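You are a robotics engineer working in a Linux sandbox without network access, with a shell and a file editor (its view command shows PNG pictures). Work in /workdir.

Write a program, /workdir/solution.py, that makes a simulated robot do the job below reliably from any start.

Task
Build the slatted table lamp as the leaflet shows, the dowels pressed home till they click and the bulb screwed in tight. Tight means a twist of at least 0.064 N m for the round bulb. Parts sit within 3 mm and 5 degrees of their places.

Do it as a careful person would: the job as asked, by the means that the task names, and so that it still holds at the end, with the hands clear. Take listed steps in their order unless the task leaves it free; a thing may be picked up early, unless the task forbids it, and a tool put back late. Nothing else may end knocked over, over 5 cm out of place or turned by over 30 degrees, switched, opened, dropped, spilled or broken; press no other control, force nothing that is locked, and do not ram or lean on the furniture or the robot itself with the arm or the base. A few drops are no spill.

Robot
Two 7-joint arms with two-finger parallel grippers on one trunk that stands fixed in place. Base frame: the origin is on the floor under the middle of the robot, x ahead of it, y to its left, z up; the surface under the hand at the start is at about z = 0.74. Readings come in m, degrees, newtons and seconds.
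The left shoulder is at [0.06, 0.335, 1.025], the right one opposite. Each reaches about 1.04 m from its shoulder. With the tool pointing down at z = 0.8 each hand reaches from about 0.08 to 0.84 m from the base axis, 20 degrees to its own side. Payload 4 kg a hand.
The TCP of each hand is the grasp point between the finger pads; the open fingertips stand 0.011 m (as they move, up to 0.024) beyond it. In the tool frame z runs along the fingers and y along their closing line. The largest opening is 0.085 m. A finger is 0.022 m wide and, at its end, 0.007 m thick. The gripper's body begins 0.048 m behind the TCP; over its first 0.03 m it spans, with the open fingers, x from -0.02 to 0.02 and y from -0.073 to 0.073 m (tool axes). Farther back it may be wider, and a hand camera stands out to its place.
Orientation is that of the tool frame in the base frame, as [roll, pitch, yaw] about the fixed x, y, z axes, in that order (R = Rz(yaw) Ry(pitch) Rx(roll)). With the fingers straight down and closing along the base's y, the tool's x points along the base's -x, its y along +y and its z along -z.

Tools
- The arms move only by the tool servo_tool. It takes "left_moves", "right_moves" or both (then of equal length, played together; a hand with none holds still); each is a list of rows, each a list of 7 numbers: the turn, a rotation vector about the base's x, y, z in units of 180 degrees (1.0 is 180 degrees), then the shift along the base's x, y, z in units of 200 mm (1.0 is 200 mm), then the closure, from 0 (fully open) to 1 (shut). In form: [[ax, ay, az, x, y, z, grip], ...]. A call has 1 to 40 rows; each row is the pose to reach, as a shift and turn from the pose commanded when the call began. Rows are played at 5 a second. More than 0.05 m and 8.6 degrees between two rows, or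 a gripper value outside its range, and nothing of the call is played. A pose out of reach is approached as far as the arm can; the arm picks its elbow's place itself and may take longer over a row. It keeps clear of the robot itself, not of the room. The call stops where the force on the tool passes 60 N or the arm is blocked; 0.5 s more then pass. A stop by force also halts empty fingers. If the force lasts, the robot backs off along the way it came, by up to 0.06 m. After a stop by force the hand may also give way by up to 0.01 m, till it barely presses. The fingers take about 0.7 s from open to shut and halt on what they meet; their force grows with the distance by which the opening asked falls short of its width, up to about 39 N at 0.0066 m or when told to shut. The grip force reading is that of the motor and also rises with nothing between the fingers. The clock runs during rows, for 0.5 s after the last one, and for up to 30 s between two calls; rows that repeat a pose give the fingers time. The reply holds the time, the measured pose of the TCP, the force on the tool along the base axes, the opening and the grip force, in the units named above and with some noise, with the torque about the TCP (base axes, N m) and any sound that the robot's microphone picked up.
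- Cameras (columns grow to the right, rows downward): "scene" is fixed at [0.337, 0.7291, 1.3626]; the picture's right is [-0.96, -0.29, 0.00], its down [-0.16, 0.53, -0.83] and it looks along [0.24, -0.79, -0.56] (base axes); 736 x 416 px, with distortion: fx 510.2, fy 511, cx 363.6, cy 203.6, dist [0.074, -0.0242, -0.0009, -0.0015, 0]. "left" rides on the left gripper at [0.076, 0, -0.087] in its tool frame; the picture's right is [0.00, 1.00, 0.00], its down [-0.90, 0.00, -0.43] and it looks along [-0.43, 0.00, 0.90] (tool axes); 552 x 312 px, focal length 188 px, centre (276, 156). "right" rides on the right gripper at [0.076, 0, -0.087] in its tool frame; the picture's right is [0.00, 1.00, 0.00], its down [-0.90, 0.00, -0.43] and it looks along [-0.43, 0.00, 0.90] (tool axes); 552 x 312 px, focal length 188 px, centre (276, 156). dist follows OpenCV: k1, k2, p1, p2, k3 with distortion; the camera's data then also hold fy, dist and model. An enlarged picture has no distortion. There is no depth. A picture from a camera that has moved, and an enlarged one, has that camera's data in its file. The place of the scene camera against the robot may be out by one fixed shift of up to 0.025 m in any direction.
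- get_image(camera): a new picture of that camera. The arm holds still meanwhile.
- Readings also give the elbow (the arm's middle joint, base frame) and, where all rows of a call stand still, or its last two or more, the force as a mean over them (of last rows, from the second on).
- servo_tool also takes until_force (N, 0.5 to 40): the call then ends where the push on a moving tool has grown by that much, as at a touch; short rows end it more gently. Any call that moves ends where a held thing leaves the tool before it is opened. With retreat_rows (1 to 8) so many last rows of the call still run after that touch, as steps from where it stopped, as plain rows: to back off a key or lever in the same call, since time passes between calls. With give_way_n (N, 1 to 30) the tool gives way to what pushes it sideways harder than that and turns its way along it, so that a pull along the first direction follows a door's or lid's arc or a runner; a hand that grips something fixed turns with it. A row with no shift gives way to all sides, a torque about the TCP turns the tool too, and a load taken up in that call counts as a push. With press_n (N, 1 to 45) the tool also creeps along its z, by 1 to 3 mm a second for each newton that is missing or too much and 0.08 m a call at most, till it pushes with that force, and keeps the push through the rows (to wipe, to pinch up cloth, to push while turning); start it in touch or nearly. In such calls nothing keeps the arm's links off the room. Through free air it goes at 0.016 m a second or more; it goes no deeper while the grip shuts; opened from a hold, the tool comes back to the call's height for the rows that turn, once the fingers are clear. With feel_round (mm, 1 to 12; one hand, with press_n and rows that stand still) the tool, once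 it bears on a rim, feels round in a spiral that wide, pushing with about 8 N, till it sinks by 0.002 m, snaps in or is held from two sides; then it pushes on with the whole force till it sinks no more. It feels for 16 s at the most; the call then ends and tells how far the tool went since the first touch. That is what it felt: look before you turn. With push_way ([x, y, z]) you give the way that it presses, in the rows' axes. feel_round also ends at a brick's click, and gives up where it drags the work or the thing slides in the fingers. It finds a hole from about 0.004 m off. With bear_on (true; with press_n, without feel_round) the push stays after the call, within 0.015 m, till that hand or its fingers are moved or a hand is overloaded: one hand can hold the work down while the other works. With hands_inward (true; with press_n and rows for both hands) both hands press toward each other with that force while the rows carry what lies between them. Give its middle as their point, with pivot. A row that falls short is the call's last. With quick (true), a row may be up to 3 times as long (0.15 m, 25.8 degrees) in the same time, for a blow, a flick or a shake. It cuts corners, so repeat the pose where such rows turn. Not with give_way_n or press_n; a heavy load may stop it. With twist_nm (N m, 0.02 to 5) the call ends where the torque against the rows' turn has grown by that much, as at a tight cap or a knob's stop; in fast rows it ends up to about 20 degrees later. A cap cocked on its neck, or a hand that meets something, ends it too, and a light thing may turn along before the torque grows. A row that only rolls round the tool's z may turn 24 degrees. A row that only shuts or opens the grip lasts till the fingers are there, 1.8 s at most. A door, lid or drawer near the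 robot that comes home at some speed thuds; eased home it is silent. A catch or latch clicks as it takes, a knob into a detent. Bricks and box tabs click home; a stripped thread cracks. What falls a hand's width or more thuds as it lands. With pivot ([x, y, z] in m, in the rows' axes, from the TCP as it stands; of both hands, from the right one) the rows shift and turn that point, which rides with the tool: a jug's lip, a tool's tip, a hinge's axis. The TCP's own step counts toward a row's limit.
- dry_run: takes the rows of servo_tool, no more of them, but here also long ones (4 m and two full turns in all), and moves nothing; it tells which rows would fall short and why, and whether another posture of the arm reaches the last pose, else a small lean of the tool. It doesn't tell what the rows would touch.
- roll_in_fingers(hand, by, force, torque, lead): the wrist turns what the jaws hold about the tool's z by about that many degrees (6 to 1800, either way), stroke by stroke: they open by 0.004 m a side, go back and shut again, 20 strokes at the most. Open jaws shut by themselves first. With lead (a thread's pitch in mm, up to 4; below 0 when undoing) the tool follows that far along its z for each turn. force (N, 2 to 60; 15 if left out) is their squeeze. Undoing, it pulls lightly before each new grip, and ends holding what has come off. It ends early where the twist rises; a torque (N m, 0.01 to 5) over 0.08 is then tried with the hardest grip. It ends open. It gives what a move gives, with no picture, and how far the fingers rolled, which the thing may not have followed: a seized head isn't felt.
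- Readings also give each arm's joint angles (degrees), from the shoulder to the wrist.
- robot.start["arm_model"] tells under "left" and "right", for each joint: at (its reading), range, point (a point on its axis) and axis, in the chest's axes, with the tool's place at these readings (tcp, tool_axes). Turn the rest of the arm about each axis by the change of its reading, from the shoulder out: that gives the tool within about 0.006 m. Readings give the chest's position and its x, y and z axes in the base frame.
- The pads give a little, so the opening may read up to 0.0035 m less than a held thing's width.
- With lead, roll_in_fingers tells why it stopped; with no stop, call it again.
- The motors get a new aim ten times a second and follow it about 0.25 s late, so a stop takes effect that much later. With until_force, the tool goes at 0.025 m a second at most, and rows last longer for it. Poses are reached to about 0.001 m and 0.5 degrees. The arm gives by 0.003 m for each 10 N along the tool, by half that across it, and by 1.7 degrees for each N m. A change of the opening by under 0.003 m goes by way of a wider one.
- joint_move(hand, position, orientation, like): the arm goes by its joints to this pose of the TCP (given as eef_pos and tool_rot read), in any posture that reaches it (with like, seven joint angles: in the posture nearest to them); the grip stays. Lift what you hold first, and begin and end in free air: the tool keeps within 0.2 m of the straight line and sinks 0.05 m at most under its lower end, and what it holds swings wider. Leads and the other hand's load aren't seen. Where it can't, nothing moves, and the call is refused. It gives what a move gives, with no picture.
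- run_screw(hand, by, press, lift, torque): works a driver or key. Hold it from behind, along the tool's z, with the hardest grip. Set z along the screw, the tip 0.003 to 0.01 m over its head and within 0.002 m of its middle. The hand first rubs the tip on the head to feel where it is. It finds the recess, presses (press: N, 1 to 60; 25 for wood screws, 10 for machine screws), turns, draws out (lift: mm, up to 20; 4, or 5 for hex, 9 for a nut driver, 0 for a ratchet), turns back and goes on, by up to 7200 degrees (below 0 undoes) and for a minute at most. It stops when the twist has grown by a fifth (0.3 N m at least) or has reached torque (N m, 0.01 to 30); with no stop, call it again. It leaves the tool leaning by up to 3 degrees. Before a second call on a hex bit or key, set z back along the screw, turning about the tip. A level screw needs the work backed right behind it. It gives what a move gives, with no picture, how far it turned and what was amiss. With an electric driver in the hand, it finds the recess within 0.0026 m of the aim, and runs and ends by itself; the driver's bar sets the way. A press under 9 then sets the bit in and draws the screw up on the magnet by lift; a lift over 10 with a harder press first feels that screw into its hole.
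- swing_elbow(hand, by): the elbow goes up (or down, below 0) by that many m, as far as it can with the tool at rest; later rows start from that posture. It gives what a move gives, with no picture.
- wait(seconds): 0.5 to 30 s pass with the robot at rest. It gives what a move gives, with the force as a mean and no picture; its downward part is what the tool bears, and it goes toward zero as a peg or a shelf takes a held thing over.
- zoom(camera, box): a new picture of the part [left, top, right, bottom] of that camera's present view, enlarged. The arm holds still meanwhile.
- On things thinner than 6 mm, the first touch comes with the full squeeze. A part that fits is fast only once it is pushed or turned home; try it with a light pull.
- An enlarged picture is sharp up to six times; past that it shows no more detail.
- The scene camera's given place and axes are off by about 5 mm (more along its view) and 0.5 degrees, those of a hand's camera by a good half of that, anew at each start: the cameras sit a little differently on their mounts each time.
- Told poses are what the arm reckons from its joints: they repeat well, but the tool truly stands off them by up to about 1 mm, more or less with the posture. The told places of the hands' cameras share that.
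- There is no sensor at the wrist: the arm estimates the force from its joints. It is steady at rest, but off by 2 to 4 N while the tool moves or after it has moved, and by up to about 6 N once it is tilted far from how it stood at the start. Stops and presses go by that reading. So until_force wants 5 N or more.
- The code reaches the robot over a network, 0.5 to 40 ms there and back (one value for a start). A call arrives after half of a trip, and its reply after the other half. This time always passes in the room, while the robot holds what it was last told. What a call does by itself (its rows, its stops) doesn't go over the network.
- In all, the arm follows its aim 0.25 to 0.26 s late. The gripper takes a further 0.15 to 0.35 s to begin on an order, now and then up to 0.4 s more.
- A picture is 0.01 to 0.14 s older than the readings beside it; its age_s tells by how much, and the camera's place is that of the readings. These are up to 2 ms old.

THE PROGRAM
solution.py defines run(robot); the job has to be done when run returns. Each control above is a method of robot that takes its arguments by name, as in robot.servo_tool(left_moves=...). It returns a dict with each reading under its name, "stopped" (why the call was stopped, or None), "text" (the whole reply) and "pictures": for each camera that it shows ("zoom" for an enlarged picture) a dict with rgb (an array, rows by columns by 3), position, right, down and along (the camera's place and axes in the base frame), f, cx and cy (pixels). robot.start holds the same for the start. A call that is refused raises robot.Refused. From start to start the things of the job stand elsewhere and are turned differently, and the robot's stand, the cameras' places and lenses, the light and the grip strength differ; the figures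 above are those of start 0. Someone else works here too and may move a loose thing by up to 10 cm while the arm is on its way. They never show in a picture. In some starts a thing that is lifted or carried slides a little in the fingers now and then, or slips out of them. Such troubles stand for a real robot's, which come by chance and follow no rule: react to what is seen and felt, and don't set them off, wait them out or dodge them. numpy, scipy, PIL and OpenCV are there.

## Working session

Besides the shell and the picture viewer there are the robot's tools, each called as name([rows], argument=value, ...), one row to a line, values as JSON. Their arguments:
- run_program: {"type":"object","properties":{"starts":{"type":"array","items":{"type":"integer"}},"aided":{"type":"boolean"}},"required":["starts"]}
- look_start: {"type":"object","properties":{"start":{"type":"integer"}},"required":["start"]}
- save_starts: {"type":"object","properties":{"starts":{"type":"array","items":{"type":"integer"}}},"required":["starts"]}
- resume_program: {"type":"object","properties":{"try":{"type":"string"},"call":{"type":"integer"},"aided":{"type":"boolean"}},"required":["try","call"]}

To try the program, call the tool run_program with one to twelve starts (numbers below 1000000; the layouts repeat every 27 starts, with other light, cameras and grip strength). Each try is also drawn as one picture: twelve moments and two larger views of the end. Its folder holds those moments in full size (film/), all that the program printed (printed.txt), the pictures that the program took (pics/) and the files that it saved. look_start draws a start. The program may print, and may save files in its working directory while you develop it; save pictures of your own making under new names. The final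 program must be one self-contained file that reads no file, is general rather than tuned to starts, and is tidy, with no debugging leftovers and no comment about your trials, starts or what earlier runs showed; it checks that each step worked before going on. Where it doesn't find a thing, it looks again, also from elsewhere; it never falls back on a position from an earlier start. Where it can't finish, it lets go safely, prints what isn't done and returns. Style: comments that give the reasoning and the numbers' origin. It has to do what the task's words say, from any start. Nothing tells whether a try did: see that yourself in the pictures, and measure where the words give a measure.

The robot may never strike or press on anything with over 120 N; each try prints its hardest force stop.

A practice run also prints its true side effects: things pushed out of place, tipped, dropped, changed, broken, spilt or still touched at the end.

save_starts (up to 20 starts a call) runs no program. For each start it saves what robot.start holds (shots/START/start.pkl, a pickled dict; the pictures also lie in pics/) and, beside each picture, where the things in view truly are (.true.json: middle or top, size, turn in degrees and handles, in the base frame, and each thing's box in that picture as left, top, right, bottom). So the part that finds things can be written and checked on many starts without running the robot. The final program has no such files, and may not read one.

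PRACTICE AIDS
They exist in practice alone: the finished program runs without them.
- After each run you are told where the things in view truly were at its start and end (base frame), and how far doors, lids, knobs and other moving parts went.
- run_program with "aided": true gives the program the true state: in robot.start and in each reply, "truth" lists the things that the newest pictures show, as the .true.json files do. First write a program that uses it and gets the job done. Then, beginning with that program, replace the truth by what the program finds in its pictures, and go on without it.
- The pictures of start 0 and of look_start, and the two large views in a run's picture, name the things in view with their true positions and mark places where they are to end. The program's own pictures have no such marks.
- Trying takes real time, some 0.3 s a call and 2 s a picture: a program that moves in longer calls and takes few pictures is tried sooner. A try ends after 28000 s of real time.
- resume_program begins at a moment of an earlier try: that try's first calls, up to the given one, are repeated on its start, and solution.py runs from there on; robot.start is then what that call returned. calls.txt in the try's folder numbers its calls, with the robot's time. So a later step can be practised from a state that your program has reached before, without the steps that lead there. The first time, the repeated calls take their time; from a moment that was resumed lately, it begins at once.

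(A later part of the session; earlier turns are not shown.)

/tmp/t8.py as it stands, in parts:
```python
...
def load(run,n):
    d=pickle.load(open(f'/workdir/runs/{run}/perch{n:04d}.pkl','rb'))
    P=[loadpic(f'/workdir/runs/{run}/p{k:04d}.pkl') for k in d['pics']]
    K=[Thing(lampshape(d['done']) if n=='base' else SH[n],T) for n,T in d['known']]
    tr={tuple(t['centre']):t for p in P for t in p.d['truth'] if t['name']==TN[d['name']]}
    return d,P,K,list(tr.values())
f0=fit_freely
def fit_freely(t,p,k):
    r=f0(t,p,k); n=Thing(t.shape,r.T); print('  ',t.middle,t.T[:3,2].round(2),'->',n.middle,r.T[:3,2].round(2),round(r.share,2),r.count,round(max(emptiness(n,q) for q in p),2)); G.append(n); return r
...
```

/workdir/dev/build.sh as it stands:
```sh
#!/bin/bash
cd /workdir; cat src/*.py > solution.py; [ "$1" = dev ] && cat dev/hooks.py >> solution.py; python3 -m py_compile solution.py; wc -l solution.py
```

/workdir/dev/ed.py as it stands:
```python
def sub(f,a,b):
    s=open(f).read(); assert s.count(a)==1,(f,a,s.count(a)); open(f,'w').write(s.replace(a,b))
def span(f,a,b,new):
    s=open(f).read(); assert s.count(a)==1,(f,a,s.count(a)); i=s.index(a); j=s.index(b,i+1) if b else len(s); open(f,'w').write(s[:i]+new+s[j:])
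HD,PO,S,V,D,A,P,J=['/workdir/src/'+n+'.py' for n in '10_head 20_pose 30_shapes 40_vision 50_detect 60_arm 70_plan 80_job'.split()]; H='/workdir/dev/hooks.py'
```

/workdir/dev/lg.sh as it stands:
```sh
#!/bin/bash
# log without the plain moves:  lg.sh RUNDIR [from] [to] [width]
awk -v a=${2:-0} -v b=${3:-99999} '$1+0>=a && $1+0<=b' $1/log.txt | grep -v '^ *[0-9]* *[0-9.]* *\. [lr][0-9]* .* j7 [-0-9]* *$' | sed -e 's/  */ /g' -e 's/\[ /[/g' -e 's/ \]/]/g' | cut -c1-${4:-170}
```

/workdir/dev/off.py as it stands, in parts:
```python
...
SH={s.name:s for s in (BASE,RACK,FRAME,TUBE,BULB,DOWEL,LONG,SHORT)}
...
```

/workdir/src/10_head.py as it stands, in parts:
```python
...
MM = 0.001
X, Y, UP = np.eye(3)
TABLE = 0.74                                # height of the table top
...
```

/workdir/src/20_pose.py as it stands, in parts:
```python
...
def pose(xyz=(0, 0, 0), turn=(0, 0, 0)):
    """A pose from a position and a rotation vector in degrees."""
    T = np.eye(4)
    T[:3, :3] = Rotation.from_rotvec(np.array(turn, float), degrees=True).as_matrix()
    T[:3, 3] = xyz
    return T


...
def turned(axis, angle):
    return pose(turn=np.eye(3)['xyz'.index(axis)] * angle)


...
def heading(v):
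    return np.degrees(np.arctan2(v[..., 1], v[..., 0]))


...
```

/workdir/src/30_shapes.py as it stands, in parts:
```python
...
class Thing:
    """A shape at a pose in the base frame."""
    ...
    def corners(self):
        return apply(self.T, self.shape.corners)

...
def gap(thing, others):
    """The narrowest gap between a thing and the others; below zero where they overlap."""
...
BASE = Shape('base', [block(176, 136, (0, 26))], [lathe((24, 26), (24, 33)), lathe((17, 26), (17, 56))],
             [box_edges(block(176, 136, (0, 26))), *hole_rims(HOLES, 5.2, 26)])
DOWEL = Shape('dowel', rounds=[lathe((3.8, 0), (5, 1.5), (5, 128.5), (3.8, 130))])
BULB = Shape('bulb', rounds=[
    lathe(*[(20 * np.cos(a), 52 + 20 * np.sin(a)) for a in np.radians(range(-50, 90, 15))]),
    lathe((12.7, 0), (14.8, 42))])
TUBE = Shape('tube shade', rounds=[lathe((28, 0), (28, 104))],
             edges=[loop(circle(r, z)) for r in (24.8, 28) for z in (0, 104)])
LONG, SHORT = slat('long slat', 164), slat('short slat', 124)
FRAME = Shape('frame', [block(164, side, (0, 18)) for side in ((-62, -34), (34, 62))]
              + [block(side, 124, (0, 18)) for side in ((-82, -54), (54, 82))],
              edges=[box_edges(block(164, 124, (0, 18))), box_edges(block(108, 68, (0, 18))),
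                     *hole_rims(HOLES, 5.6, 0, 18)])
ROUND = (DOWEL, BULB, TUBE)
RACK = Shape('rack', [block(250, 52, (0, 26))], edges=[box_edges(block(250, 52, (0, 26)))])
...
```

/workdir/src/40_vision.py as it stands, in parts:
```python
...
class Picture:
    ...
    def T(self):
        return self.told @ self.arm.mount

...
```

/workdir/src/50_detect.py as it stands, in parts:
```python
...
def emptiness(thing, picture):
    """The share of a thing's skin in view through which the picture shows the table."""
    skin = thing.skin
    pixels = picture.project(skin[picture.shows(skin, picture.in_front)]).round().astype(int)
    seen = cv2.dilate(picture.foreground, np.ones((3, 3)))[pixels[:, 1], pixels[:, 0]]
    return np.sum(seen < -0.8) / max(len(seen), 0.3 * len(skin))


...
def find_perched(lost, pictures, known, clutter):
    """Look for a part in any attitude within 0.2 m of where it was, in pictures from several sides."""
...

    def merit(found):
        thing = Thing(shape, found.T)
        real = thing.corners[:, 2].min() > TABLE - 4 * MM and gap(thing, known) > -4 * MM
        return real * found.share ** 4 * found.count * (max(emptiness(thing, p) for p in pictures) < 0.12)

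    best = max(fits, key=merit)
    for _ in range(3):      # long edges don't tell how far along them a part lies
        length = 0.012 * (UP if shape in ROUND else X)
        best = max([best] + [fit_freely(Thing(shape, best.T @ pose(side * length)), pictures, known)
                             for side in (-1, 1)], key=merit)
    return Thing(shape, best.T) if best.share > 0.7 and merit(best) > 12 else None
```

```bash
cd /workdir && cat > /tmp/e.py <<'E'
exec(open('/workdir/dev/ed.py').read())
span(D,"    def merit(found):",None,'''    def merit(found):
        thing = Thing(shape, found.T)
        sunk = -min(0, gap(thing, known), thing.corners[:, 2].min() - TABLE)
        bare = max(emptiness(thing, picture) for picture in pictures)
        return found.share ** 4 * found.count / (1 + (sunk / (4 * MM)) ** 2 + (bare / 0.1) ** 2)

    # Long edges don't tell how far along them a part lies, nor its ends where they point:
    # so the best fits are shifted along the part, and swung about either end, while that helps.
    length = UP if shape in ROUND else X
    ends = [pose(shape.middle + side * 0.04 * length) for side in (-1, 1)]
    moves = [pose(side * 0.012 * length) for side in (-1, 1)]
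    moves += [end @ pose(turn=side * 10 * axis) @ inv(end)
              for end, side, axis in product(ends, (-1, 1), (Y, np.cross(Y, length)))]
    for best in sorted(fits, key=merit)[:-3:-1]:
        for _ in range(4):
            better = max((fit_freely(Thing(shape, best.T @ move), pictures, known) for move in moves), key=merit)
            if merit(better) < 1.05 * merit(best):
                break
            fits.append(best := better)
    best = max(fits, key=merit)
    if best.share < 0.7 or merit(best) < 12:
        return None
    # A round part's turn about its axis is free; it is taken as in its lying posture.
    return Thing(shape, best.T @ turned('z', heading(-best.T[2]) * (shape in ROUND)))
''')
E
cp src/50_detect.py /tmp/50_old.py; python3 /tmp/e.py
cat > /tmp/t10.py <<'E'
src=open('/tmp/t8.py').read(); exec(src[:src.index('f0=fit_freely')])
if sys.argv[1]=='old': exec(open('/tmp/50_old.py').read()); SH={s.name:s for s in (BASE,RACK,FRAME,TUBE,BULB,DOWEL,LONG,SHORT)}
for f in sorted(glob.glob('/workdir/runs/01[3-9]*/perch*.pkl')):
    run,n=f.split('/')[-2],int(f[-8:-4]); d,P,K,tr=load(run,n); t0=time.time()
    lost=Thing(SH[d['name']],d['spot'] if np.ndim(d['spot'])==2 else pose(d['spot']-SH[d['name']].middle))
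    tr=[t for t in tr if all(norm(k.middle-t['centre'])>0.01 for k in K) and (t['tilt']>2 or abs(t['centre'][2]-0.815)>0.002)]
    tr=sorted(tr,key=lambda t:norm((t['centre']-lost.middle)[:2]))[:1]
    t=find_perched(lost,P,K,d['clutter'])
    print(run[2:],n,d['name'],[(t['centre'],t['tilt']) for t in tr],t and tr and ((t.middle-tr[0]['centre'])*1000).round().tolist(),t and round(np.degrees(np.arccos(t.T[2,2]))),'%.0fs'%(time.time()-t0),flush=True)
E
ls runs/01[34]*/perch*.pkl | wc -l; (timeout 570 python3 /tmp/t10.py old > /tmp/o1.txt 2>&1 &) ; timeout 570 python3 /tmp/t10.py new > /tmp/o2.txt 2>&1; paste -d'|' /tmp/o1.txt <(sed 's/.*)\] //; s/.*\[\] //' /tmp/o2.txt)
```

```text
51
3_start3 80 bulb [([0.417, 0.125, 0.758], 82)] [2.0, -2.0, -1.0] 82 5s|[2.0, -2.0, 2.0] 94 16s
3_start3 130 dowel [([0.563, 0.142, 0.763], 74)] [2.0, 2.0, 3.0] 70 4s|[2.0, 2.0, 3.0] 70 12s
3_start54 174 dowel [([0.77, 0.29, 0.811], 0)] [-105.0, 2.0, -5.0] 0 4s|[-105.0, 2.0, -5.0] 0 8s
3_start55 104 dowel [([0.623, 0.11, 0.767], 90)] [1.0, -0.0, 1.0] 91 5s|[1.0, -0.0, 1.0] 91 8s
3_start55 193 dowel [([0.66, 0.232, 0.767], 90)] [0.0, -0.0, -0.0] 90 5s|[1.0, -1.0, 0.0] 89 13s
3_start56 80 dowel [([0.654, 0.311, 0.805], 0)] [0.0, -1.0, 0.0] 0 6s|[0.0, -1.0, 0.0] 0 9s
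3_start56 114 dowel [([0.657, 0.311, 0.805], 3)] [0.0, -1.0, 0.0] 3 5s|[0.0, -1.0, 0.0] 3 8s
3_start56 176 dowel [([0.577, 0.391, 0.761], 76)] [0.0, -0.0, 1.0] 104 4s|[0.0, -0.0, 1.0] 104 9s
3_start62 190 dowel [([0.736, 0.308, 0.769], 91)] [-1.0, 1.0, -1.0] 88 5s|[-1.0, -0.0, -0.0] 87 24s
3_start62 225 dowel [([0.736, 0.308, 0.769], 91)] [-0.0, -1.0, -1.0] 88 4s|[-3.0, 3.0, -2.0] 88 16s
3_start62 244 dowel [([0.736, 0.308, 0.769], 91)] [5.0, -8.0, -0.0] 93 5s|[-2.0, 1.0, -1.0] 88 18s
3_start62 263 dowel [([0.736, 0.308, 0.769], 91)] None None 5s|[-1.0, 0.0, -2.0] 88 23s
3_start62 286 dowel [([0.736, 0.308, 0.769], 91)] None None 6s|[-0.0, -1.0, -1.0] 87 28s
3_start63 155 dowel [([0.665, 0.33, 0.805], 0)] [0.0, -2.0, 0.0] 1 4s|[0.0, -2.0, 0.0] 1 10s
3_start65 389 short slat [([0.521, -0.12, 0.804], 55)] None None 7s|None None 27s
3_start67 81 dowel [([0.653, 0.233, 0.767], 90)] [1.0, 1.0, 1.0] 89 4s|[1.0, 1.0, 1.0] 89 10s
3_start67 188 bulb [([0.616, 0.39, 0.776], 0)] [1.0, 0.0, 1.0] 1 4s|[1.0, 0.0, 1.0] 1 10s
3_start67 204 long slat [([0.708, -0.012, 0.751], 0)] [3.0, -1.0, 3.0] 103 15s|[5.0, -1.0, -1.0] 16 36s
4_start67 161 dowel [([0.714, 0.346, 0.761], 105)] [2.0, 0.0, 0.0] 75 5s|[2.0, 0.0, 0.0] 75 12s
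4_start81 208 bulb [([0.704, -0.202, 0.758], 82)] None None 3s|None None 12s
4_start81 427 short slat [([0.522, 0.013, 0.8], 90)] [-3.0, 1.0, -0.0] 101 17s|[-3.0, 1.0, 1.0] 101 38s
4_start83 168 bulb [([0.545, -0.004, 0.758], 82)] [-1.0, -1.0, -0.0] 81 6s|[-1.0, -1.0, -0.0] 81 20s
4_start83 430 short slat [([0.453, -0.125, 0.751], 180)] [-1.0, -0.0, 0.0] 3 14s|[-1.0, -0.0, -0.0] 1 22s
4_start83 535 long slat [([0.496, 0.0, 0.777], 0)] [65.0, 24.0, 3.0] 22 25s|[65.0, 24.0, 3.0] 22 19s
4_start84 62 bulb [([0.535, 0.346, 0.758], 82)] None None 4s|None None 7s
4_start84 222 long slat [([0.479, 0.361, 0.751], 0)] [0.0, 0.0, -0.0] 174 10s|[0.0, 0.0, -0.0] 174 11s
4_start85 118 dowel [([0.754, 0.211, 0.769], 90)] [2.0, -1.0, 2.0] 91 7s|[2.0, -1.0, 2.0] 91 14s
4_start85 197 dowel [([0.693, 0.15, 0.745], 90)] [0.0, -0.0, 0.0] 90 6s|[0.0, -0.0, 0.0] 90 10s
4_start86 126 dowel [([0.677, 0.208, 0.745], 90)] [0.0, -0.0, 1.0] 90 7s|[0.0, -0.0, 1.0] 90 11s
4_start87 138 dowel [([0.583, 0.19, 0.745], 90)] [0.0, -2.0, 1.0] 89 8s|[0.0, -2.0, 1.0] 89 11s
4_start88 126 dowel [([0.592, 0.15, 0.745], 90)] [-3.0, 0.0, 2.0] 90 7s|[-3.0, 0.0, 2.0] 90 8s
4_start88 682 frame [([0.415, -0.108, 0.889], 0)] None None 16s|None None 24s
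4_start89 153 dowel [([0.717, 0.221, 0.768], 92)] [1.0, -1.0, -0.0] 86 7s|[1.0, -1.0, -0.0] 86 12s
4_start89 212 dowel [([0.715, 0.219, 0.768], 92)] [1.0, -1.0, -0.0] 86 7s|[1.0, -1.0, -0.0] 86 8s
4_start89 263 dowel [([0.715, 0.213, 0.768], 92)] [-2.0, -0.0, 1.0] 84 7s|[2.0, -1.0, 1.0] 87 12s
4_start89 318 dowel [([0.718, 0.21, 0.768], 92)] [-2.0, 1.0, -1.0] 88 6s|
4_start89 369 dowel [([0.717, 0.208, 0.768], 92)] [3.0, 0.0, -0.0] 88 7s|
4_start89 430 dowel [([0.718, 0.205, 0.768], 93)] [-1.0, -1.0, 1.0] 85 7s|
4_start89 491 dowel [([0.719, 0.202, 0.768], 93)] [-3.0, -1.0, 1.0] 85 5s|
4_start89 552 dowel [([0.72, 0.2, 0.768], 93)] [1.0, -0.0, -1.0] 88 5s|
4_start89 607 dowel [([0.724, 0.199, 0.768], 93)] [1.0, 0.0, -1.0] 88 7s|
4_start89 668 dowel [([0.723, 0.193, 0.768], 93)] [-1.0, -1.0, 1.0] 86 5s|
4_start89 721 dowel [([0.723, 0.19, 0.768], 93)] [2.0, -1.0, 0.0] 94 7s|
4_start89 772 dowel [([0.722, 0.187, 0.768], 93)] [2.0, -2.0, 1.0] 86 7s|
4_start89 824 dowel [([0.722, 0.18, 0.768], 93)] [-3.0, 0.0, 2.0] 84 6s|
4_start89 885 dowel [([0.723, 0.178, 0.768], 93)] [2.0, -1.0, 1.0] 95 6s|
4_start89 939 dowel [([0.723, 0.175, 0.768], 93)] [1.0, -2.0, 1.0] 85 6s|
4_start89 993 dowel [([0.724, 0.167, 0.768], 93)] [-1.0, 1.0, 0.0] 86 7s|
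4_start89 1056 dowel [([0.721, 0.159, 0.768], 93)] [3.0, -1.0, -1.0] 88 6s|
4_start89 1107 dowel [([0.718, 0.152, 0.767], 93)] None None 6s|
4_start91 148 dowel [([0.719, 0.226, 0.768], 89)] None None 5s|
```

```bash
cd /workdir; sed -i "s#for f in sorted(glob.glob('/workdir/runs/01\[3-9\]\*/perch\*.pkl')):#for f in (['/workdir/runs/%s/perch%04d.pkl'%(a.split(':')[0],int(a.split(':')[1])) for a in sys.argv[2:]] or sorted(glob.glob('/workdir/runs/01[3-9]*/perch*.pkl'))):#" /tmp/t10.py; timeout 400 python3 /tmp/t10.py new 014_start91:148 014_start89:1107; bash dev/lg.sh runs/014_start83 525 560 150 | grep -v "FIT" | head -24; tail -32 src/50_detect.py
```

```text
4_start91 148 dowel [([0.719, 0.226, 0.768], 89)] [-0.0, 0.0, 1.0] 86 19s
4_start89 1107 dowel [([0.718, 0.152, 0.767], 93)] [2.0, -1.0, 4.0] 83 17s
 525 1165.3 > bring long slat
 525 1165.3 > seek_strays
 527 1169.9 DISC 1 wanted 1 pics 0.4s: long slat[599 13 752]
 533 1181.1 > lose long slat[599. 13. 752.]
 533 1181.1 DISC 1 wanted 4 pics 0.6s:
 535 1184.3 DISC 1 wanted 5 pics 0.6s:
 535 1184.3 PERCH long slat 10.5s [561. 24.1 780.4] err [-1. 0.1 -0.6] yaw -0.6 tilt 21.5/158
 535 1184.3 > free long slat[561. 24. 780.]
 535 1184.3 > relocate long slat[561. 24. 780.]
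 535 1184.3 > pick right long slat at [561. 24.1 780.4] grip [34.5 0. 28.3] lean 10/12 yaw 164/30 spare 14
 541 1214.3 . r16u6 [544.5 29.2 858.8] [-180. -10. 165.] F [1.1 -0.5 -0.6] w38.0 j1 18 j2 60 j7 116 
 543 1217.5 . r13u6 [534.9 31.1 809.4] [-180. -10. 165.] F [2.3 -0.2 -0.2] w38.0 j1 18 j2 63 j7 114 
 545 1220.8 > put_down [460. -220. 740.]y30
 550 1236.3 . r29u6 [491.4 -201.8 798.7] [180. 12. 30.] F [1.6 -1.2 -0.1] w24.0 j1 14 j2 44 j7 5 
 551 1239.9 . r15u6 [491.2 -202.2 767.2] [-180. 12. 30.] F [-0.3 0.4 1.6] w24.0 j1 14 j2 48 j7 4 
 551 1239.9 > release
 553 1242.9 < relocate True cpu 0.6
 553 1242.9 > bring long slat
 553 1242.9 > seek_strays
 553 1242.9 > pick right long slat at [460. -220. 751.] grip [42. 0. 28.2] lean 0/0 yaw 30/79 spare 14
 559 1253.4 . r24u6 [495.2 -199.3 817.5] [180. 0. 30.] F [1. -0.3 -0.9] w38.0 j1 11 j2 37 j7 6 
    for T in islice(fillings(shape, cells, carve(cells, pictures, known, clutter)), 6):
        guesses = [T]
        if shape in (LONG, SHORT):      # its outline hardly tells which way its holes point
            level = np.degrees(np.arctan2(T[2, 1], T[2, 2]))
            guesses = [T @ pose(shape.middle, (roll - level) * X) @ pose(-shape.middle) for roll in range(0, 180, 15)]
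            guesses.sort(key=lambda T: -fit(Thing(shape, T), pictures, known, sliding(Thing(shape, T), 3)).share)
        fits += [fit_freely(Thing(shape, guess), pictures, known) for guess in guesses[:3]]

    def merit(found):
        thing = Thing(shape, found.T)
        sunk = -min(0, gap(thing, known), thing.corners[:, 2].min() - TABLE)
        bare = max(emptiness(thing, picture) for picture in pictures)
        return found.share ** 4 * found.count / (1 + (sunk / (4 * MM)) ** 2 + (bare / 0.1) ** 2)

    # Long edges don't tell how far along them a part lies, nor its ends where they point:
    # so the best fits are shifted along the part, and swung about either end, while that helps.
    length = UP if shape in ROUND else X
    ends = [pose(shape.middle + side * 0.04 * length) for side in (-1, 1)]
    moves = [pose(side * 0.012 * length) for side in (-1, 1)]
    moves += [end @ pose(turn=side * 10 * axis) @ inv(end)
              for end, side, axis in product(ends, (-1, 1), (Y, np.cross(Y, length)))]
    for best in sorted(fits, key=merit)[:-3:-1]:
        for _ in range(4):
            better = max((fit_freely(Thing(shape, best.T @ move), pictures, known) for move in moves), key=merit)
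            if merit(better) < 1.05 * merit(best):
                break
            fits.append(best := better)
    best = max(fits, key=merit)
    if best.share < 0.7 or merit(best) < 12:
        return None
    # A round part's turn about its axis is free; it is taken as in its lying posture.
    return Thing(shape, best.T @ turned('z', heading(-best.T[2]) * (shape in ROUND)))
```

```bash
cd /workdir && sed -i 's/^_DROP = .*/_DROP = 0.12/' dev/hooks.py && bash dev/build.sh dev && timeout 300 python3 /tmp/p.py 27 28 2>&1 | tail -3
```

```text
2000 solution.py
27 3 [0.48 0.  ] MOVE:llo0/0 MOVE:rba0/0 ldo10/10 ldo10/10 ldo10/10 ldo10/10 lbu10/10 ltu0/0 llo0/0d38 llo0/0d38 rsh0/0d35 rsh0/0d35 llo0/0d18 llo0/0d18 rsh0/0 rsh0/0 rfr0/0
28 3 [ 0.5  -0.02] MOVE:llo0/0 MOVE:rba0/0 ldo10/10 ldo10/10 ldo10/10 ldo10/10 lbu0/0 rtu10/10 llo0/0d38 llo0/0d38 rsh0/0d35 rsh0/0d35 llo0/0d18 llo0/0d18 rsh0/0 rsh0/0 rfr0/0
```

run_program(starts=[108,109,110,111,112,113,114,115,116,117,118,119], aided=true)

```text
start 108: the program ran to its end; ended at 1059 s after 505 calls; force stops 0; side effects: none; picture: runs/015_start108/film.png
truly, at the start (base frame, m): lamp base middle [0.7, -0.104, 0.768], turned 177.0 degrees; tube shade middle [0.639, 0.061, 0.792], turned 121.0 degrees; long slat middle [0.372, 0.142, 0.751], turned -164.0 degrees; long slat middle [0.561, 0.247, 0.751], turned -60.0 degrees; short slat middle [0.348, -0.256, 0.751], turned 94.0 degrees; short slat middle [0.549, -0.208, 0.751], turned -91.0 degrees; long slat middle [0.405, -0.027, 0.751], turned -40.0 degrees; long slat middle [0.683, 0.197, 0.751], turned 103.0 degrees; short slat middle [0.474, -0.238, 0.751], turned 114.0 degrees; short slat middle [0.42, -0.38, 0.751],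 turned 166.0 degrees; lamp frame middle [0.721, -0.312, 0.749], turned 91.0 degrees; beech dowel middle [0.77, 0.33, 0.811], turned -180.0 degrees; beech dowel middle [0.77, 0.29, 0.811], turned -180.0 degrees; beech dowel middle [0.77, 0.25, 0.811], turned -180.0 degrees; beech dowel middle [0.77, 0.21, 0.811], turned -180.0 degrees; round bulb middle [0.731, 0.05, 0.776], turned -82.0 degrees
truly, at the end (base frame, m): lamp base middle [0.48, -0.001, 0.768], turned -180.0 degrees; tube shade middle [0.48, -0.001, 0.818], turned 106.0 degrees; long slat middle [0.48, -0.047, 0.777], turned -180.0 degrees; long slat middle [0.48, 0.045, 0.777], turned 0.0 degrees; short slat middle [0.414, -0.001, 0.843], turned 90.0 degrees; short slat middle [0.414, -0.001, 0.799], turned -90.0 degrees; long slat middle [0.48, 0.045, 0.821], turned 0.0 degrees; long slat middle [0.48, -0.047, 0.821], turned -180.0 degrees; lamp frame middle [0.48, -0.001, 0.863], turned -180.0 degrees; beech dowel middle [0.546, 0.045, 0.815], turned 150.0 degrees; beech dowel middle [0.546, -0.047, 0.815], turned 132.0 degrees; beech dowel middle [0.414, 0.045, 0.815], turned 135.0 degrees; beech dowel middle [0.414, -0.047, 0.815], turned 135.0 degrees; round bulb middle [0.48, -0.001, 0.811], turned 72.0 degrees; regulator bonnet middle [0.63, 0.535, 0.777], turned 180.0 degrees; regulator knob middle [0.63, 0.45, 0.752], turned -180.0 degrees
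Trying again: the long slat slipped out of the fingers.
Trying again: the long slat slipped out of the fingers.
Trying again: the frame slipped out of the fingers.
The lamp is built.
calls 505 pics 131 t 1059 real 1425 cpu 51

start 109: the program ran to its end; ended at 1182 s after 564 calls; force stops 0; side effects: none; picture: runs/015_start109/film.png
truly, at the start (base frame, m): lamp base middle [0.573, -0.073, 0.768], turned -6.0 degrees; tube shade middle [0.766, -0.158, 0.792], turned -164.0 degrees; long slat middle [0.577, 0.037, 0.751], turned -3.0 degrees; long slat middle [0.585, 0.177, 0.751], turned -93.0 degrees; short slat middle [0.362, -0.222, 0.751], turned 93.0 degrees; short slat middle [0.515, -0.355, 0.751], turned -30.0 degrees; long slat middle [0.67, 0.179, 0.751], turned -90.0 degrees; long slat middle [0.332, 0.117, 0.751], turned -123.0 degrees; short slat middle [0.536, -0.534, 0.751], turned 28.0 degrees; short slat middle [0.498, -0.204, 0.751], turned -6.0 degrees; lamp frame middle [0.733, -0.451, 0.749], turned -97.0 degrees; beech dowel middle [0.77, 0.23, 0.811], turned 180.0 degrees; beech dowel middle [0.77, 0.19, 0.811], turned 180.0 degrees; beech dowel middle [0.77, 0.15, 0.811], turned 180.0 degrees; beech dowel middle [0.77, 0.11, 0.811], turned 180.0 degrees; round bulb middle [0.741, 0.284, 0.776], turned 172.0 degrees
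truly, at the end (base frame, m): lamp base middle [0.5, -0.02, 0.768], turned 0.0 degrees; tube shade middle [0.5, -0.02, 0.818], turned -119.0 degrees; long slat middle [0.501, 0.026, 0.821], turned 0.0 degrees; long slat middle [0.5, -0.066, 0.777], turned 180.0 degrees; short slat middle [0.566, -0.02, 0.799], turned 90.0 degrees; short slat middle [0.435, -0.019, 0.843], turned 90.0 degrees; long slat middle [0.5, -0.066, 0.821], turned 0.0 degrees; long slat middle [0.5, 0.026, 0.777], turned 0.0 degrees; short slat middle [0.566, -0.02, 0.843], turned 90.0 degrees; short slat middle [0.435, -0.02, 0.799], turned 90.0 degrees; lamp frame middle [0.5, -0.02, 0.863], turned 0.0 degrees; beech dowel middle [0.567, 0.026, 0.815], turned 150.0 degrees; beech dowel middle [0.566, -0.067, 0.815], turned 134.0 degrees; beech dowel middle [0.435, 0.026, 0.815], turned 134.0 degrees; beech dowel middle [0.434, -0.066, 0.815], turned 134.0 degrees; round bulb middle [0.5, -0.02, 0.811], turned -35.0 degrees
Trying again: the long slat slipped out of the fingers.
Trying again: the left arm fell short of a pose.
Trying again: the left arm fell short of a pose.
Trying again: the left arm fell short of a pose.
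Trying again: the frame slipped out of the fingers.
The lamp is built.
calls 564 pics 138 t 1182 real 1566 cpu 46

start 110: the program ran to its end; ended at 885 s after 421 calls; force stops 0; side effects: none; picture: runs/015_start110/film.png
truly, at the start (base frame, m): lamp base middle [0.45, 0.009, 0.768], turned 79.0 degrees; tube shade middle [0.556, 0.2, 0.792], turned 75.0 degrees; long slat middle [0.405, 0.378, 0.751], turned 98.0 degrees; long slat middle [0.532, 0.37, 0.751], turned -105.0 degrees; short slat middle [0.555, -0.161, 0.751], turned -5.0 degrees; short slat middle [0.626, -0.008, 0.751], turned 2.0 degrees; long slat middle [0.618, 0.298, 0.751], turned -91.0 degrees; long slat middle [0.687, 0.362, 0.751], turned -83.0 degrees; short slat middle [0.397, -0.186, 0.751], turned 67.0 degrees; short slat middle [0.726, -0.363, 0.751], turned -80.0 degrees; lamp frame middle [0.742, -0.159, 0.749], turned -97.0 degrees; beech dowel middle [0.77, 0.43, 0.811], turned 180.0 degrees; beech dowel middle [0.77, 0.39, 0.811], turned 180.0 degrees; beech dowel middle [0.77, 0.35, 0.811], turned 180.0 degrees; beech dowel middle [0.77, 0.31, 0.811], turned 180.0 degrees; round bulb middle [0.68, 0.062, 0.776], turned 29.0 degrees
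truly, at the end (base frame, m): lamp base middle [0.45, 0.009, 0.768], turned 79.0 degrees; tube shade middle [0.45, 0.009, 0.818], turned 49.0 degrees; long slat middle [0.495, 0.001, 0.821], turned 79.0 degrees; long slat middle [0.405, 0.018, 0.777], turned -101.0 degrees; short slat middle [0.438, -0.056, 0.799], turned -11.0 degrees; long slat middle [0.495, 0.0, 0.777], turned -101.0 degrees; long slat middle [0.405, 0.018, 0.821], turned -101.0 degrees; short slat middle [0.438, -0.056, 0.843], turned -11.0 degrees; short slat middle [0.463, 0.074, 0.843], turned 169.0 degrees; lamp frame middle [0.45, 0.009, 0.863], turned -101.0 degrees; beech dowel middle [0.418, 0.083, 0.815], turned 124.0 degrees; beech dowel middle [0.508, 0.065, 0.815], turned 124.0 degrees; beech dowel middle [0.392, -0.047, 0.815], turned 109.0 degrees; beech dowel middle [0.483, -0.064, 0.815], turned 139.0 degrees; round bulb middle [0.45, 0.009, 0.811], turned -158.0 degrees; regulator knob middle [0.63, 0.55, 0.752], turned 180.0 degrees
The lamp is built.
calls 421 pics 109 t 885 real 1227 cpu 41

start 111: the program ran to its end; ended at 1107 s after 507 calls; force stops 0; side effects: none; picture: runs/015_start111/film.png
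truly, at the start (base frame, m): lamp base middle [0.6, 0.05, 0.768], turned -90.0 degrees; tube shade middle [0.398, 0.027, 0.792], turned 18.0 degrees; long slat middle [0.395, 0.167, 0.751], turned 79.0 degrees; long slat middle [0.491, 0.363, 0.751], turned 22.0 degrees; short slat middle [0.744, 0.093, 0.751], turned -160.0 degrees; short slat middle [0.48, -0.142, 0.751], turned 167.0 degrees; long slat middle [0.608, 0.261, 0.751], turned -86.0 degrees; long slat middle [0.708, 0.335, 0.751], turned 92.0 degrees; short slat middle [0.526, -0.246, 0.751], turned -7.0 degrees; short slat middle [0.647, -0.381, 0.751], turned -91.0 degrees; lamp frame middle [0.7, -0.135, 0.749], turned 1.0 degrees; beech dowel middle [0.77, 0.43, 0.811], turned 180.0 degrees; beech dowel middle [0.77, 0.39, 0.811], turned 180.0 degrees; beech dowel middle [0.77, 0.35, 0.811], turned 180.0 degrees; beech dowel middle [0.77, 0.31, 0.811], turned 180.0 degrees; round bulb middle [0.478, 0.047, 0.776], turned -121.0 degrees
truly, at the end (base frame, m): lamp base middle [0.46, -0.1, 0.768], turned -165.0 degrees; tube shade middle [0.459, -0.101, 0.818], turned 5.0 degrees; long slat middle [0.472, -0.145, 0.777], turned 15.0 degrees; long slat middle [0.472, -0.145, 0.821], turned -165.0 degrees; short slat middle [0.523, -0.083, 0.843], turned 105.0 degrees; short slat middle [0.524, -0.083, 0.799], turned -75.0 degrees; long slat middle [0.448, -0.056, 0.777], turned 15.0 degrees; long slat middle [0.448, -0.056, 0.821], turned 15.0 degrees; short slat middle [0.396, -0.118, 0.799], turned 105.0 degrees; short slat middle [0.396, -0.117, 0.843], turned -75.0 degrees; lamp frame middle [0.46, -0.1, 0.863], turned 15.0 degrees; beech dowel middle [0.511, -0.039, 0.815], turned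 121.0 degrees; beech dowel middle [0.536, -0.127, 0.815], turned 120.0 degrees; beech dowel middle [0.384, -0.073, 0.815], turned 105.0 degrees; beech dowel middle [0.408, -0.162, 0.815], turned 121.0 degrees; round bulb middle [0.46, -0.1, 0.811], turned 48.0 degrees
Trying again: the tube shade slipped out of the fingers.
The lamp is built.
calls 507 pics 131 t 1107 real 1486 cpu 57

start 112: the program ran to its end; ended at 1313 s after 613 calls; force stops 0; side effects: none; picture: runs/015_start112/film.png
truly, at the start (base frame, m): lamp base middle [0.621, -0.06, 0.768], turned -79.0 degrees; tube shade middle [0.431, -0.074, 0.792], turned -152.0 degrees; long slat middle [0.654, 0.103, 0.751], turned -2.0 degrees; long slat middle [0.412, 0.092, 0.751], turned 66.0 degrees; short slat middle [0.791, 0.022, 0.751], turned -96.0 degrees; short slat middle [0.768, -0.156, 0.751], turned 54.0 degrees; long slat middle [0.633, 0.22, 0.751], turned 98.0 degrees; long slat middle [0.695, 0.301, 0.751], turned -87.0 degrees; short slat middle [0.334, -0.221, 0.751], turned -118.0 degrees; short slat middle [0.552, -0.32, 0.751], turned 80.0 degrees; lamp frame middle [0.819, -0.386, 0.749], turned 162.0 degrees; beech dowel middle [0.77, 0.33, 0.811], turned -180.0 degrees; beech dowel middle [0.77, 0.29, 0.811], turned -180.0 degrees; beech dowel middle [0.77, 0.25, 0.811], turned -180.0 degrees; beech dowel middle [0.77, 0.21, 0.811], turned -180.0 degrees; round bulb middle [0.512, 0.28, 0.776], turned 44.0 degrees
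truly, at the end (base frame, m): lamp base middle [0.56, -0.02, 0.768], turned -75.0 degrees; tube shade middle [0.559, -0.02, 0.818], turned -167.0 degrees; long slat middle [0.605, -0.009, 0.821], turned -75.0 degrees; long slat middle [0.515, -0.032, 0.777], turned 105.0 degrees; short slat middle [0.578, -0.084, 0.843], turned 15.0 degrees; short slat middle [0.543, 0.043, 0.799], turned 15.0 degrees; long slat middle [0.604, -0.008, 0.777], turned 105.0 degrees; long slat middle [0.516, -0.032, 0.821], turned -75.0 degrees; short slat middle [0.543, 0.044, 0.843], turned -165.0 degrees; short slat middle [0.578, -0.084, 0.799], turned 15.0 degrees; lamp frame middle [0.56, -0.02, 0.863], turned 105.0 degrees; beech dowel middle [0.622, -0.072, 0.815], turned 150.0 degrees; beech dowel middle [0.533, -0.096, 0.815], turned 135.0 degrees; beech dowel middle [0.587, 0.056, 0.815], turned 150.0 degrees; beech dowel middle [0.498, 0.031, 0.815], turned 63.0 degrees; round bulb middle [0.56, -0.02, 0.811], turned -161.0 degrees
Trying again: the long slat slipped out of the fingers.
Trying again: the dowel slipped out of the fingers.
Trying again: the long slat slipped out of the fingers.
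The lamp is built.
calls 613 pics 153 t 1313 real 1656 cpu 68

start 113: the program ran to its end; ended at 1141 s after 538 calls; force stops 0; side effects: none; picture: runs/015_start113/film.png
truly, at the start (base frame, m): lamp base middle [0.648, -0.108, 0.768], turned 48.0 degrees; tube shade middle [0.43, 0.046, 0.792], turned -66.0 degrees; long slat middle [0.692, 0.106, 0.751], turned -55.0 degrees; long slat middle [0.531, 0.271, 0.751], turned -97.0 degrees; short slat middle [0.444, -0.135, 0.751], turned -110.0 degrees; short slat middle [0.504, -0.275, 0.751], turned 91.0 degrees; long slat middle [0.333, 0.165, 0.751], turned -109.0 degrees; long slat middle [0.831, 0.309, 0.751], turned 107.0 degrees; short slat middle [0.423, -0.463, 0.751], turned 101.0 degrees; short slat middle [0.601, -0.407, 0.751], turned 85.0 degrees; lamp frame middle [0.765, -0.45, 0.749], turned 175.0 degrees; beech dowel middle [0.77, 0.28, 0.811], turned 180.0 degrees; beech dowel middle [0.77, 0.24, 0.811], turned 180.0 degrees; beech dowel middle [0.77, 0.2, 0.811], turned 180.0 degrees; beech dowel middle [0.77, 0.16, 0.811], turned 180.0 degrees; round bulb middle [0.604, 0.246, 0.776], turned 14.0 degrees
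truly, at the end (base frame, m): lamp base middle [0.54, -0.02, 0.768], turned 45.0 degrees; tube shade middle [0.539, -0.021, 0.818], turned -66.0 degrees; long slat middle [0.572, -0.053, 0.777], turned -135.0 degrees; long slat middle [0.572, -0.053, 0.821], turned -135.0 degrees; short slat middle [0.587, 0.027, 0.799], turned -45.0 degrees; short slat middle [0.493, -0.066, 0.799], turned 135.0 degrees; long slat middle [0.507, 0.012, 0.777], turned -135.0 degrees; long slat middle [0.507, 0.012, 0.821], turned -135.0 degrees; short slat middle [0.493, -0.066, 0.843], turned 135.0 degrees; lamp frame middle [0.539, -0.02, 0.863], turned -135.0 degrees; beech dowel middle [0.554, 0.059, 0.815], turned 149.0 degrees; beech dowel middle [0.619, -0.006, 0.815], turned 150.0 degrees; beech dowel middle [0.46, -0.034, 0.815], turned 134.0 degrees; beech dowel middle [0.525, -0.099, 0.815], turned 135.0 degrees; round bulb middle [0.54, -0.02, 0.811], turned 168.0 degrees; regulator bonnet middle [0.63, 0.485, 0.777], turned 180.0 degrees
Trying again: the fingers missed the short slat.
Trying again: something has been moved.
The lamp is built.
calls 538 pics 132 t 1141 real 1521 cpu 48

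start 114: the program ran to its end; ended at 1535 s after 612 calls; force stops 0; side effects: none; picture: runs/015_start114/film.png
truly, at the start (base frame, m): lamp base middle [0.6, -0.1, 0.768], turned -90.0 degrees; tube shade middle [0.734, -0.09, 0.792], turned 124.0 degrees; long slat middle [0.476, 0.195, 0.751], turned -60.0 degrees; long slat middle [0.695, 0.099, 0.751], turned 88.0 degrees; short slat middle [0.401, -0.181, 0.751], turned 154.0 degrees; short slat middle [0.695, -0.345, 0.751], turned -7.0 degrees; long slat middle [0.422, -0.044, 0.751], turned -74.0 degrees; long slat middle [0.66, 0.281, 0.751], turned -103.0 degrees; short slat middle [0.415, -0.307, 0.751], turned -108.0 degrees; short slat middle [0.605, -0.526, 0.751], turned 152.0 degrees; lamp frame middle [0.873, -0.419, 0.749], turned -52.0 degrees; beech dowel middle [0.77, 0.28, 0.811], turned 180.0 degrees; beech dowel middle [0.77, 0.24, 0.811], turned 180.0 degrees; beech dowel middle [0.77, 0.2, 0.811], turned 180.0 degrees; beech dowel middle [0.77, 0.16, 0.811], turned 180.0 degrees; round bulb middle [0.594, 0.079, 0.776], turned -141.0 degrees
truly, at the end (base frame, m): lamp base middle [0.481, -0.019, 0.768], turned -90.0 degrees; tube shade middle [0.482, -0.02, 0.818], turned 154.0 degrees; long slat middle [0.435, -0.019, 0.777], turned -90.0 degrees; long slat middle [0.527, -0.02, 0.777], turned 90.0 degrees; short slat middle [0.401, -0.181, 0.751], turned 154.0 degrees; short slat middle [0.695, -0.345, 0.751], turned -7.0 degrees; long slat middle [0.521, -0.379, 0.751], turned -150.0 degrees; long slat middle [0.66, 0.281, 0.751], turned -103.0 degrees; short slat middle [0.415, -0.307, 0.751], turned -108.0 degrees; short slat middle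 [0.605, -0.526, 0.751], turned 152.0 degrees; lamp frame middle [0.873, -0.419, 0.749], turned -52.0 degrees; beech dowel middle [0.528, -0.086, 0.815], turned 135.0 degrees; beech dowel middle [0.435, -0.085, 0.815], turned 134.0 degrees; beech dowel middle [0.528, 0.046, 0.815], turned 150.0 degrees; beech dowel middle [0.436, 0.047, 0.815], turned 134.0 degrees; round bulb middle [0.481, -0.019, 0.811], turned 29.0 degrees
Stopped, because a step kept failing. Not fitted: long slat, short slat, short slat, long slat, long slat, short slat, short slat, frame.
calls 612 pics 103 t 1535 real 1764 cpu 53

start 115: the program ran to its end; ended at 512 s after 233 calls; force stops 0; side effects: none; picture: runs/015_start115/film.png
truly, at the start (base frame, m): lamp base middle [0.526, -0.106, 0.768], turned 26.0 degrees; tube shade middle [0.587, 0.06, 0.792], turned 87.0 degrees; long slat middle [0.455, 0.081, 0.751], turned 132.0 degrees; long slat middle [0.559, 0.237, 0.751], turned -85.0 degrees; short slat middle [0.646, -0.309, 0.751], turned -78.0 degrees; short slat middle [0.586, -0.461, 0.751], turned -96.0 degrees; long slat middle [0.665, 0.24, 0.751], turned -88.0 degrees; long slat middle [0.726, -0.043, 0.751], turned -105.0 degrees; short slat middle [0.744, -0.206, 0.751], turned 89.0 degrees; short slat middle [0.436, -0.475, 0.751], turned -153.0 degrees; lamp frame middle [0.765, -0.431, 0.749], turned -90.0 degrees; beech dowel middle [0.77, 0.28, 0.811], turned 180.0 degrees; beech dowel middle [0.77, 0.24, 0.811], turned 180.0 degrees; beech dowel middle [0.77, 0.2, 0.811], turned 180.0 degrees; beech dowel middle [0.77, 0.16, 0.811], turned 180.0 degrees; round bulb middle [0.692, 0.091, 0.776], turned -68.0 degrees
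truly, at the end (base frame, m): lamp base middle [0.48, -0.1, 0.768], turned 0.0 degrees; tube shade middle [0.587, 0.06, 0.792], turned 87.0 degrees; long slat middle [0.455, 0.081, 0.751], turned 132.0 degrees; long slat middle [0.559, 0.237, 0.751], turned -85.0 degrees; short slat middle [0.646, -0.309, 0.751], turned -78.0 degrees; short slat middle [0.586, -0.461, 0.751], turned -96.0 degrees; long slat middle [0.665, 0.24, 0.751], turned -88.0 degrees; long slat middle [0.726, -0.043, 0.751], turned -105.0 degrees; short slat middle [0.744, -0.206, 0.751], turned 89.0 degrees; short slat middle [0.436, -0.475, 0.751], turned -153.0 degrees; lamp frame middle [0.765, -0.431, 0.749], turned -90.0 degrees; beech dowel middle [0.547, -0.147, 0.815], turned 136.0 degrees; beech dowel middle [0.415, -0.054, 0.815], turned 135.0 degrees; beech dowel middle [0.414, -0.146, 0.815], turned 120.0 degrees; beech dowel middle [0.453, -0.074, 0.771], turned 138.0 degrees; regulator bonnet middle [0.63, 0.485, 0.777], turned 180.0 degrees
Trying again: the dowel slipped out of the fingers.
Stopped, because no dowel was found. Not fitted: dowel, bulb, tube shade, long slat, long slat, short slat, short slat, long slat, long slat, short slat, short slat, frame.
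calls 233 pics 79 t 512 real 567 cpu 46

start 116: the program ran to its end; ended at 1144 s after 523 calls; force stops 0; side effects: none; picture: runs/015_start116/film.png
truly, at the start (base frame, m): lamp base middle [0.623, -0.073, 0.768], turned 86.0 degrees; tube shade middle [0.419, 0.016, 0.792], turned -31.0 degrees; long slat middle [0.775, 0.359, 0.751], turned -178.0 degrees; long slat middle [0.62, 0.224, 0.751], turned -87.0 degrees; short slat middle [0.525, -0.238, 0.751], turned 161.0 degrees; short slat middle [0.434, -0.06, 0.751], turned 6.0 degrees; long slat middle [0.446, 0.11, 0.751], turned -172.0 degrees; long slat middle [0.709, 0.205, 0.751], turned -75.0 degrees; short slat middle [0.405, -0.35, 0.751], turned -175.0 degrees; short slat middle [0.553, -0.51, 0.751], turned 64.0 degrees; lamp frame middle [0.783, -0.451, 0.749], turned 10.0 degrees; beech dowel middle [0.77, 0.28, 0.811], turned -180.0 degrees; beech dowel middle [0.77, 0.24, 0.811], turned -180.0 degrees; beech dowel middle [0.77, 0.2, 0.811], turned -180.0 degrees; beech dowel middle [0.77, 0.16, 0.811], turned -180.0 degrees; round bulb middle [0.768, -0.201, 0.776], turned -143.0 degrees
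truly, at the end (base frame, m): lamp base middle [0.56, -0.021, 0.768], turned 105.0 degrees; tube shade middle [0.56, -0.022, 0.818], turned -31.0 degrees; long slat middle [0.515, -0.032, 0.821], turned 104.0 degrees; long slat middle [0.604, -0.009, 0.777], turned -75.0 degrees; short slat middle [0.576, -0.085, 0.799], turned -165.0 degrees; short slat middle [0.576, -0.085, 0.843], turned 15.0 degrees; long slat middle [0.605, -0.01, 0.821], turned 104.0 degrees; long slat middle [0.515, -0.032, 0.777], turned 105.0 degrees; lamp frame middle [0.561, -0.02, 0.863], turned 104.0 degrees; beech dowel middle [0.499, 0.032, 0.815], turned 134.0 degrees; beech dowel middle [0.588, 0.055, 0.815], turned 150.0 degrees; beech dowel middle [0.532, -0.096, 0.815], turned 135.0 degrees; beech dowel middle [0.621, -0.073, 0.815], turned 149.0 degrees; round bulb middle [0.56, -0.021, 0.811], turned 71.0 degrees; regulator bonnet middle [0.63, 0.485, 0.777], turned 180.0 degrees; regulator knob middle [0.63, 0.4, 0.752], turned -180.0 degrees
Trying again: the long slat slipped out of the fingers.
Trying again: the short slat slipped out of the fingers.
The lamp is built.
calls 523 pics 136 t 1144 real 1502 cpu 69

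start 117: the program ran to its end; ended at 1190 s after 551 calls; force stops 0; side effects: none; picture: runs/015_start117/film.png
truly, at the start (base frame, m): lamp base middle [0.64, -0.019, 0.768], turned -175.0 degrees; tube shade middle [0.421, 0.014, 0.792], turned -75.0 degrees; long slat middle [0.446, 0.204, 0.751], turned 76.0 degrees; long slat middle [0.549, 0.272, 0.751], turned -123.0 degrees; short slat middle [0.573, -0.188, 0.751], turned -8.0 degrees; short slat middle [0.34, -0.118, 0.751], turned -94.0 degrees; long slat middle [0.684, 0.303, 0.751], turned -113.0 degrees; long slat middle [0.771, -0.033, 0.751], turned -94.0 degrees; short slat middle [0.497, -0.507, 0.751], turned 82.0 degrees; short slat middle [0.507, -0.328, 0.751], turned -124.0 degrees; lamp frame middle [0.72, -0.238, 0.749], turned 93.0 degrees; beech dowel middle [0.77, 0.33, 0.811], turned 180.0 degrees; beech dowel middle [0.77, 0.29, 0.811], turned 180.0 degrees; beech dowel middle [0.77, 0.25, 0.811], turned 180.0 degrees; beech dowel middle [0.77, 0.21, 0.811], turned 180.0 degrees; round bulb middle [0.612, 0.134, 0.776], turned -3.0 degrees
truly, at the end (base frame, m): lamp base middle [0.56, -0.021, 0.768], turned 165.0 degrees; tube shade middle [0.56, -0.021, 0.818], turned -90.0 degrees; long slat middle [0.572, 0.023, 0.777], turned 165.0 degrees; long slat middle [0.549, -0.065, 0.821], turned 165.0 degrees; short slat middle [0.496, -0.004, 0.799], turned 75.0 degrees; short slat middle [0.624, -0.038, 0.799], turned -105.0 degrees; long slat middle [0.572, 0.024, 0.821], turned -15.0 degrees; long slat middle [0.548, -0.065, 0.777], turned 165.0 degrees; short slat middle [0.624, -0.038, 0.843], turned 75.0 degrees; short slat middle [0.497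, -0.003, 0.843], turned -105.0 degrees; lamp frame middle [0.56, -0.02, 0.863], turned 165.0 degrees; beech dowel middle [0.636, 0.007, 0.815], turned 169.0 degrees; beech dowel middle [0.612, -0.082, 0.815], turned 138.0 degrees; beech dowel middle [0.508, 0.041, 0.815], turned 150.0 degrees; beech dowel middle [0.485, -0.048, 0.815], turned 135.0 degrees; round bulb middle [0.56, -0.021, 0.811], turned 167.0 degrees
Trying again: the dowel slipped out of the fingers.
Trying again: the dowel slipped out of the fingers.
Trying again: the long slat slipped out of the fingers.
Trying again: the short slat slipped out of the fingers.
The lamp is built.
calls 551 pics 139 t 1190 real 1521 cpu 61

start 118: the program ran to its end; ended at 1443 s after 662 calls; force stops 0; side effects: sl slat2b was dropped, not set down; sl slat2a was dropped, not set down; sl slat0b was dropped, not set down; picture: runs/015_start118/film.png
truly, at the start (base frame, m): lamp base middle [0.712, 0.026, 0.768], turned 2.0 degrees; tube shade middle [0.47, 0.17, 0.792], turned -98.0 degrees; long slat middle [0.41, 0.32, 0.751], turned -79.0 degrees; long slat middle [0.558, 0.225, 0.751], turned -72.0 degrees; short slat middle [0.505, -0.144, 0.751], turned -82.0 degrees; short slat middle [0.419, 0.04, 0.751], turned -89.0 degrees; long slat middle [0.653, 0.231, 0.751], turned -94.0 degrees; long slat middle [0.72, 0.268, 0.751], turned 88.0 degrees; short slat middle [0.54, -0.395, 0.751], turned -158.0 degrees; short slat middle [0.62, -0.103, 0.751], turned -169.0 degrees; lamp frame middle [0.729, -0.324, 0.749], turned -109.0 degrees; beech dowel middle [0.77, 0.33, 0.811], turned 180.0 degrees; beech dowel middle [0.77, 0.29, 0.811], turned 180.0 degrees; beech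 dowel middle [0.77, 0.25, 0.811], turned 180.0 degrees; beech dowel middle [0.77, 0.21, 0.811], turned 180.0 degrees; round bulb middle [0.686, -0.184, 0.776], turned 92.0 degrees
truly, at the end (base frame, m): lamp base middle [0.439, 0.04, 0.768], turned -1.0 degrees; tube shade middle [0.439, 0.04, 0.818], turned -117.0 degrees; long slat middle [0.44, 0.086, 0.777], turned -1.0 degrees; long slat middle [0.438, -0.006, 0.777], turned -1.0 degrees; short slat middle [0.373, 0.041, 0.799], turned -91.0 degrees; short slat middle [0.374, 0.041, 0.843], turned -91.0 degrees; long slat middle [0.439, -0.006, 0.821], turned -1.0 degrees; long slat middle [0.441, 0.086, 0.821], turned 179.0 degrees; short slat middle [0.506, 0.038, 0.843], turned -91.0 degrees; short slat middle [0.506, 0.038, 0.799], turned -91.0 degrees; lamp frame middle [0.44, 0.041, 0.863], turned -1.0 degrees; beech dowel middle [0.507, 0.084, 0.815], turned 149.0 degrees; beech dowel middle [0.505, -0.007, 0.815], turned 134.0 degrees; beech dowel middle [0.375, 0.087, 0.815], turned 139.0 degrees; beech dowel middle [0.373, -0.005, 0.815], turned 134.0 degrees; round bulb middle [0.439, 0.04, 0.811], turned -55.0 degrees
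Trying again: the dowel slipped out of the fingers.
Trying again: the dowel lies otherwise than planned for.
Trying again: the dowel does not enter.
Trying again: the tube shade slipped out of the fingers.
Trying again: the long slat slipped out of the fingers.
Trying again: the short slat slipped out of the fingers.
Trying again: the long slat slipped out of the fingers.
Trying again: the long slat slipped out of the fingers.
The lamp is built.
calls 662 pics 172 t 1443 real 1785 cpu 101

start 119: the program ran to its end; ended at 1778 s after 704 calls; force stops 0; side effects: none; picture: runs/015_start119/film.png
truly, at the start (base frame, m): lamp base middle [0.513, -0.177, 0.768], turned 86.0 degrees; tube shade middle [0.71, -0.125, 0.792], turned -14.0 degrees; long slat middle [0.639, 0.076, 0.751], turned -83.0 degrees; long slat middle [0.45, -0.015, 0.751], turned -176.0 degrees; short slat middle [0.722, -0.215, 0.751], turned -161.0 degrees; short slat middle [0.538, -0.604, 0.751], turned -10.0 degrees; long slat middle [0.368, 0.13, 0.751], turned 142.0 degrees; long slat middle [0.717, 0.138, 0.751], turned -96.0 degrees; short slat middle [0.544, -0.51, 0.751], turned -22.0 degrees; short slat middle [0.367, -0.233, 0.751], turned -117.0 degrees; lamp frame middle [0.735, -0.44, 0.749], turned -92.0 degrees; beech dowel middle [0.77, 0.23, 0.811], turned 180.0 degrees; beech dowel middle [0.77, 0.19, 0.811], turned 180.0 degrees; beech dowel middle [0.77, 0.15, 0.811], turned 180.0 degrees; beech dowel middle [0.77, 0.11, 0.811], turned 180.0 degrees; round bulb middle [0.628, -0.115, 0.776], turned -163.0 degrees
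truly, at the end (base frame, m): lamp base middle [0.5, -0.081, 0.768], turned 104.0 degrees; tube shade middle [0.501, -0.08, 0.818], turned -14.0 degrees; long slat middle [0.545, -0.069, 0.777], turned -75.0 degrees; long slat middle [0.441, 0.358, 0.751], turned 150.0 degrees; short slat middle [0.722, -0.215, 0.751], turned -161.0 degrees; short slat middle [0.538, -0.604, 0.751], turned -10.0 degrees; long slat middle [0.456, -0.092, 0.777], turned 104.0 degrees; long slat middle [0.717, 0.138, 0.751], turned -96.0 degrees; short slat middle [0.544, -0.51, 0.751], turned -22.0 degrees; short slat middle [0.367, -0.233, 0.751], turned -117.0 degrees; lamp frame middle [0.735, -0.44, 0.749], turned -92.0 degrees; beech dowel middle [0.439, -0.028, 0.815], turned 118.0 degrees; beech dowel middle [0.528, -0.005, 0.815], turned 23.0 degrees; beech dowel middle [0.472, -0.156, 0.815], turned 119.0 degrees; beech dowel middle [0.561, -0.133, 0.815], turned -66.0 degrees; round bulb middle [0.5, -0.081, 0.811], turned 22.0 degrees
Trying again: the long slat slipped out of the fingers.
Trying again: the dowel slipped out of the fingers.
Trying again: the dowel slipped out of the fingers.
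Trying again: the dowel does not enter.
Trying again: the dowel slipped out of the fingers.
Stopped, because a step kept failing. Not fitted: long slat, short slat, short slat, long slat, long slat, short slat, short slat, frame.
calls 704 pics 123 t 1778 real 1839 cpu 72
```

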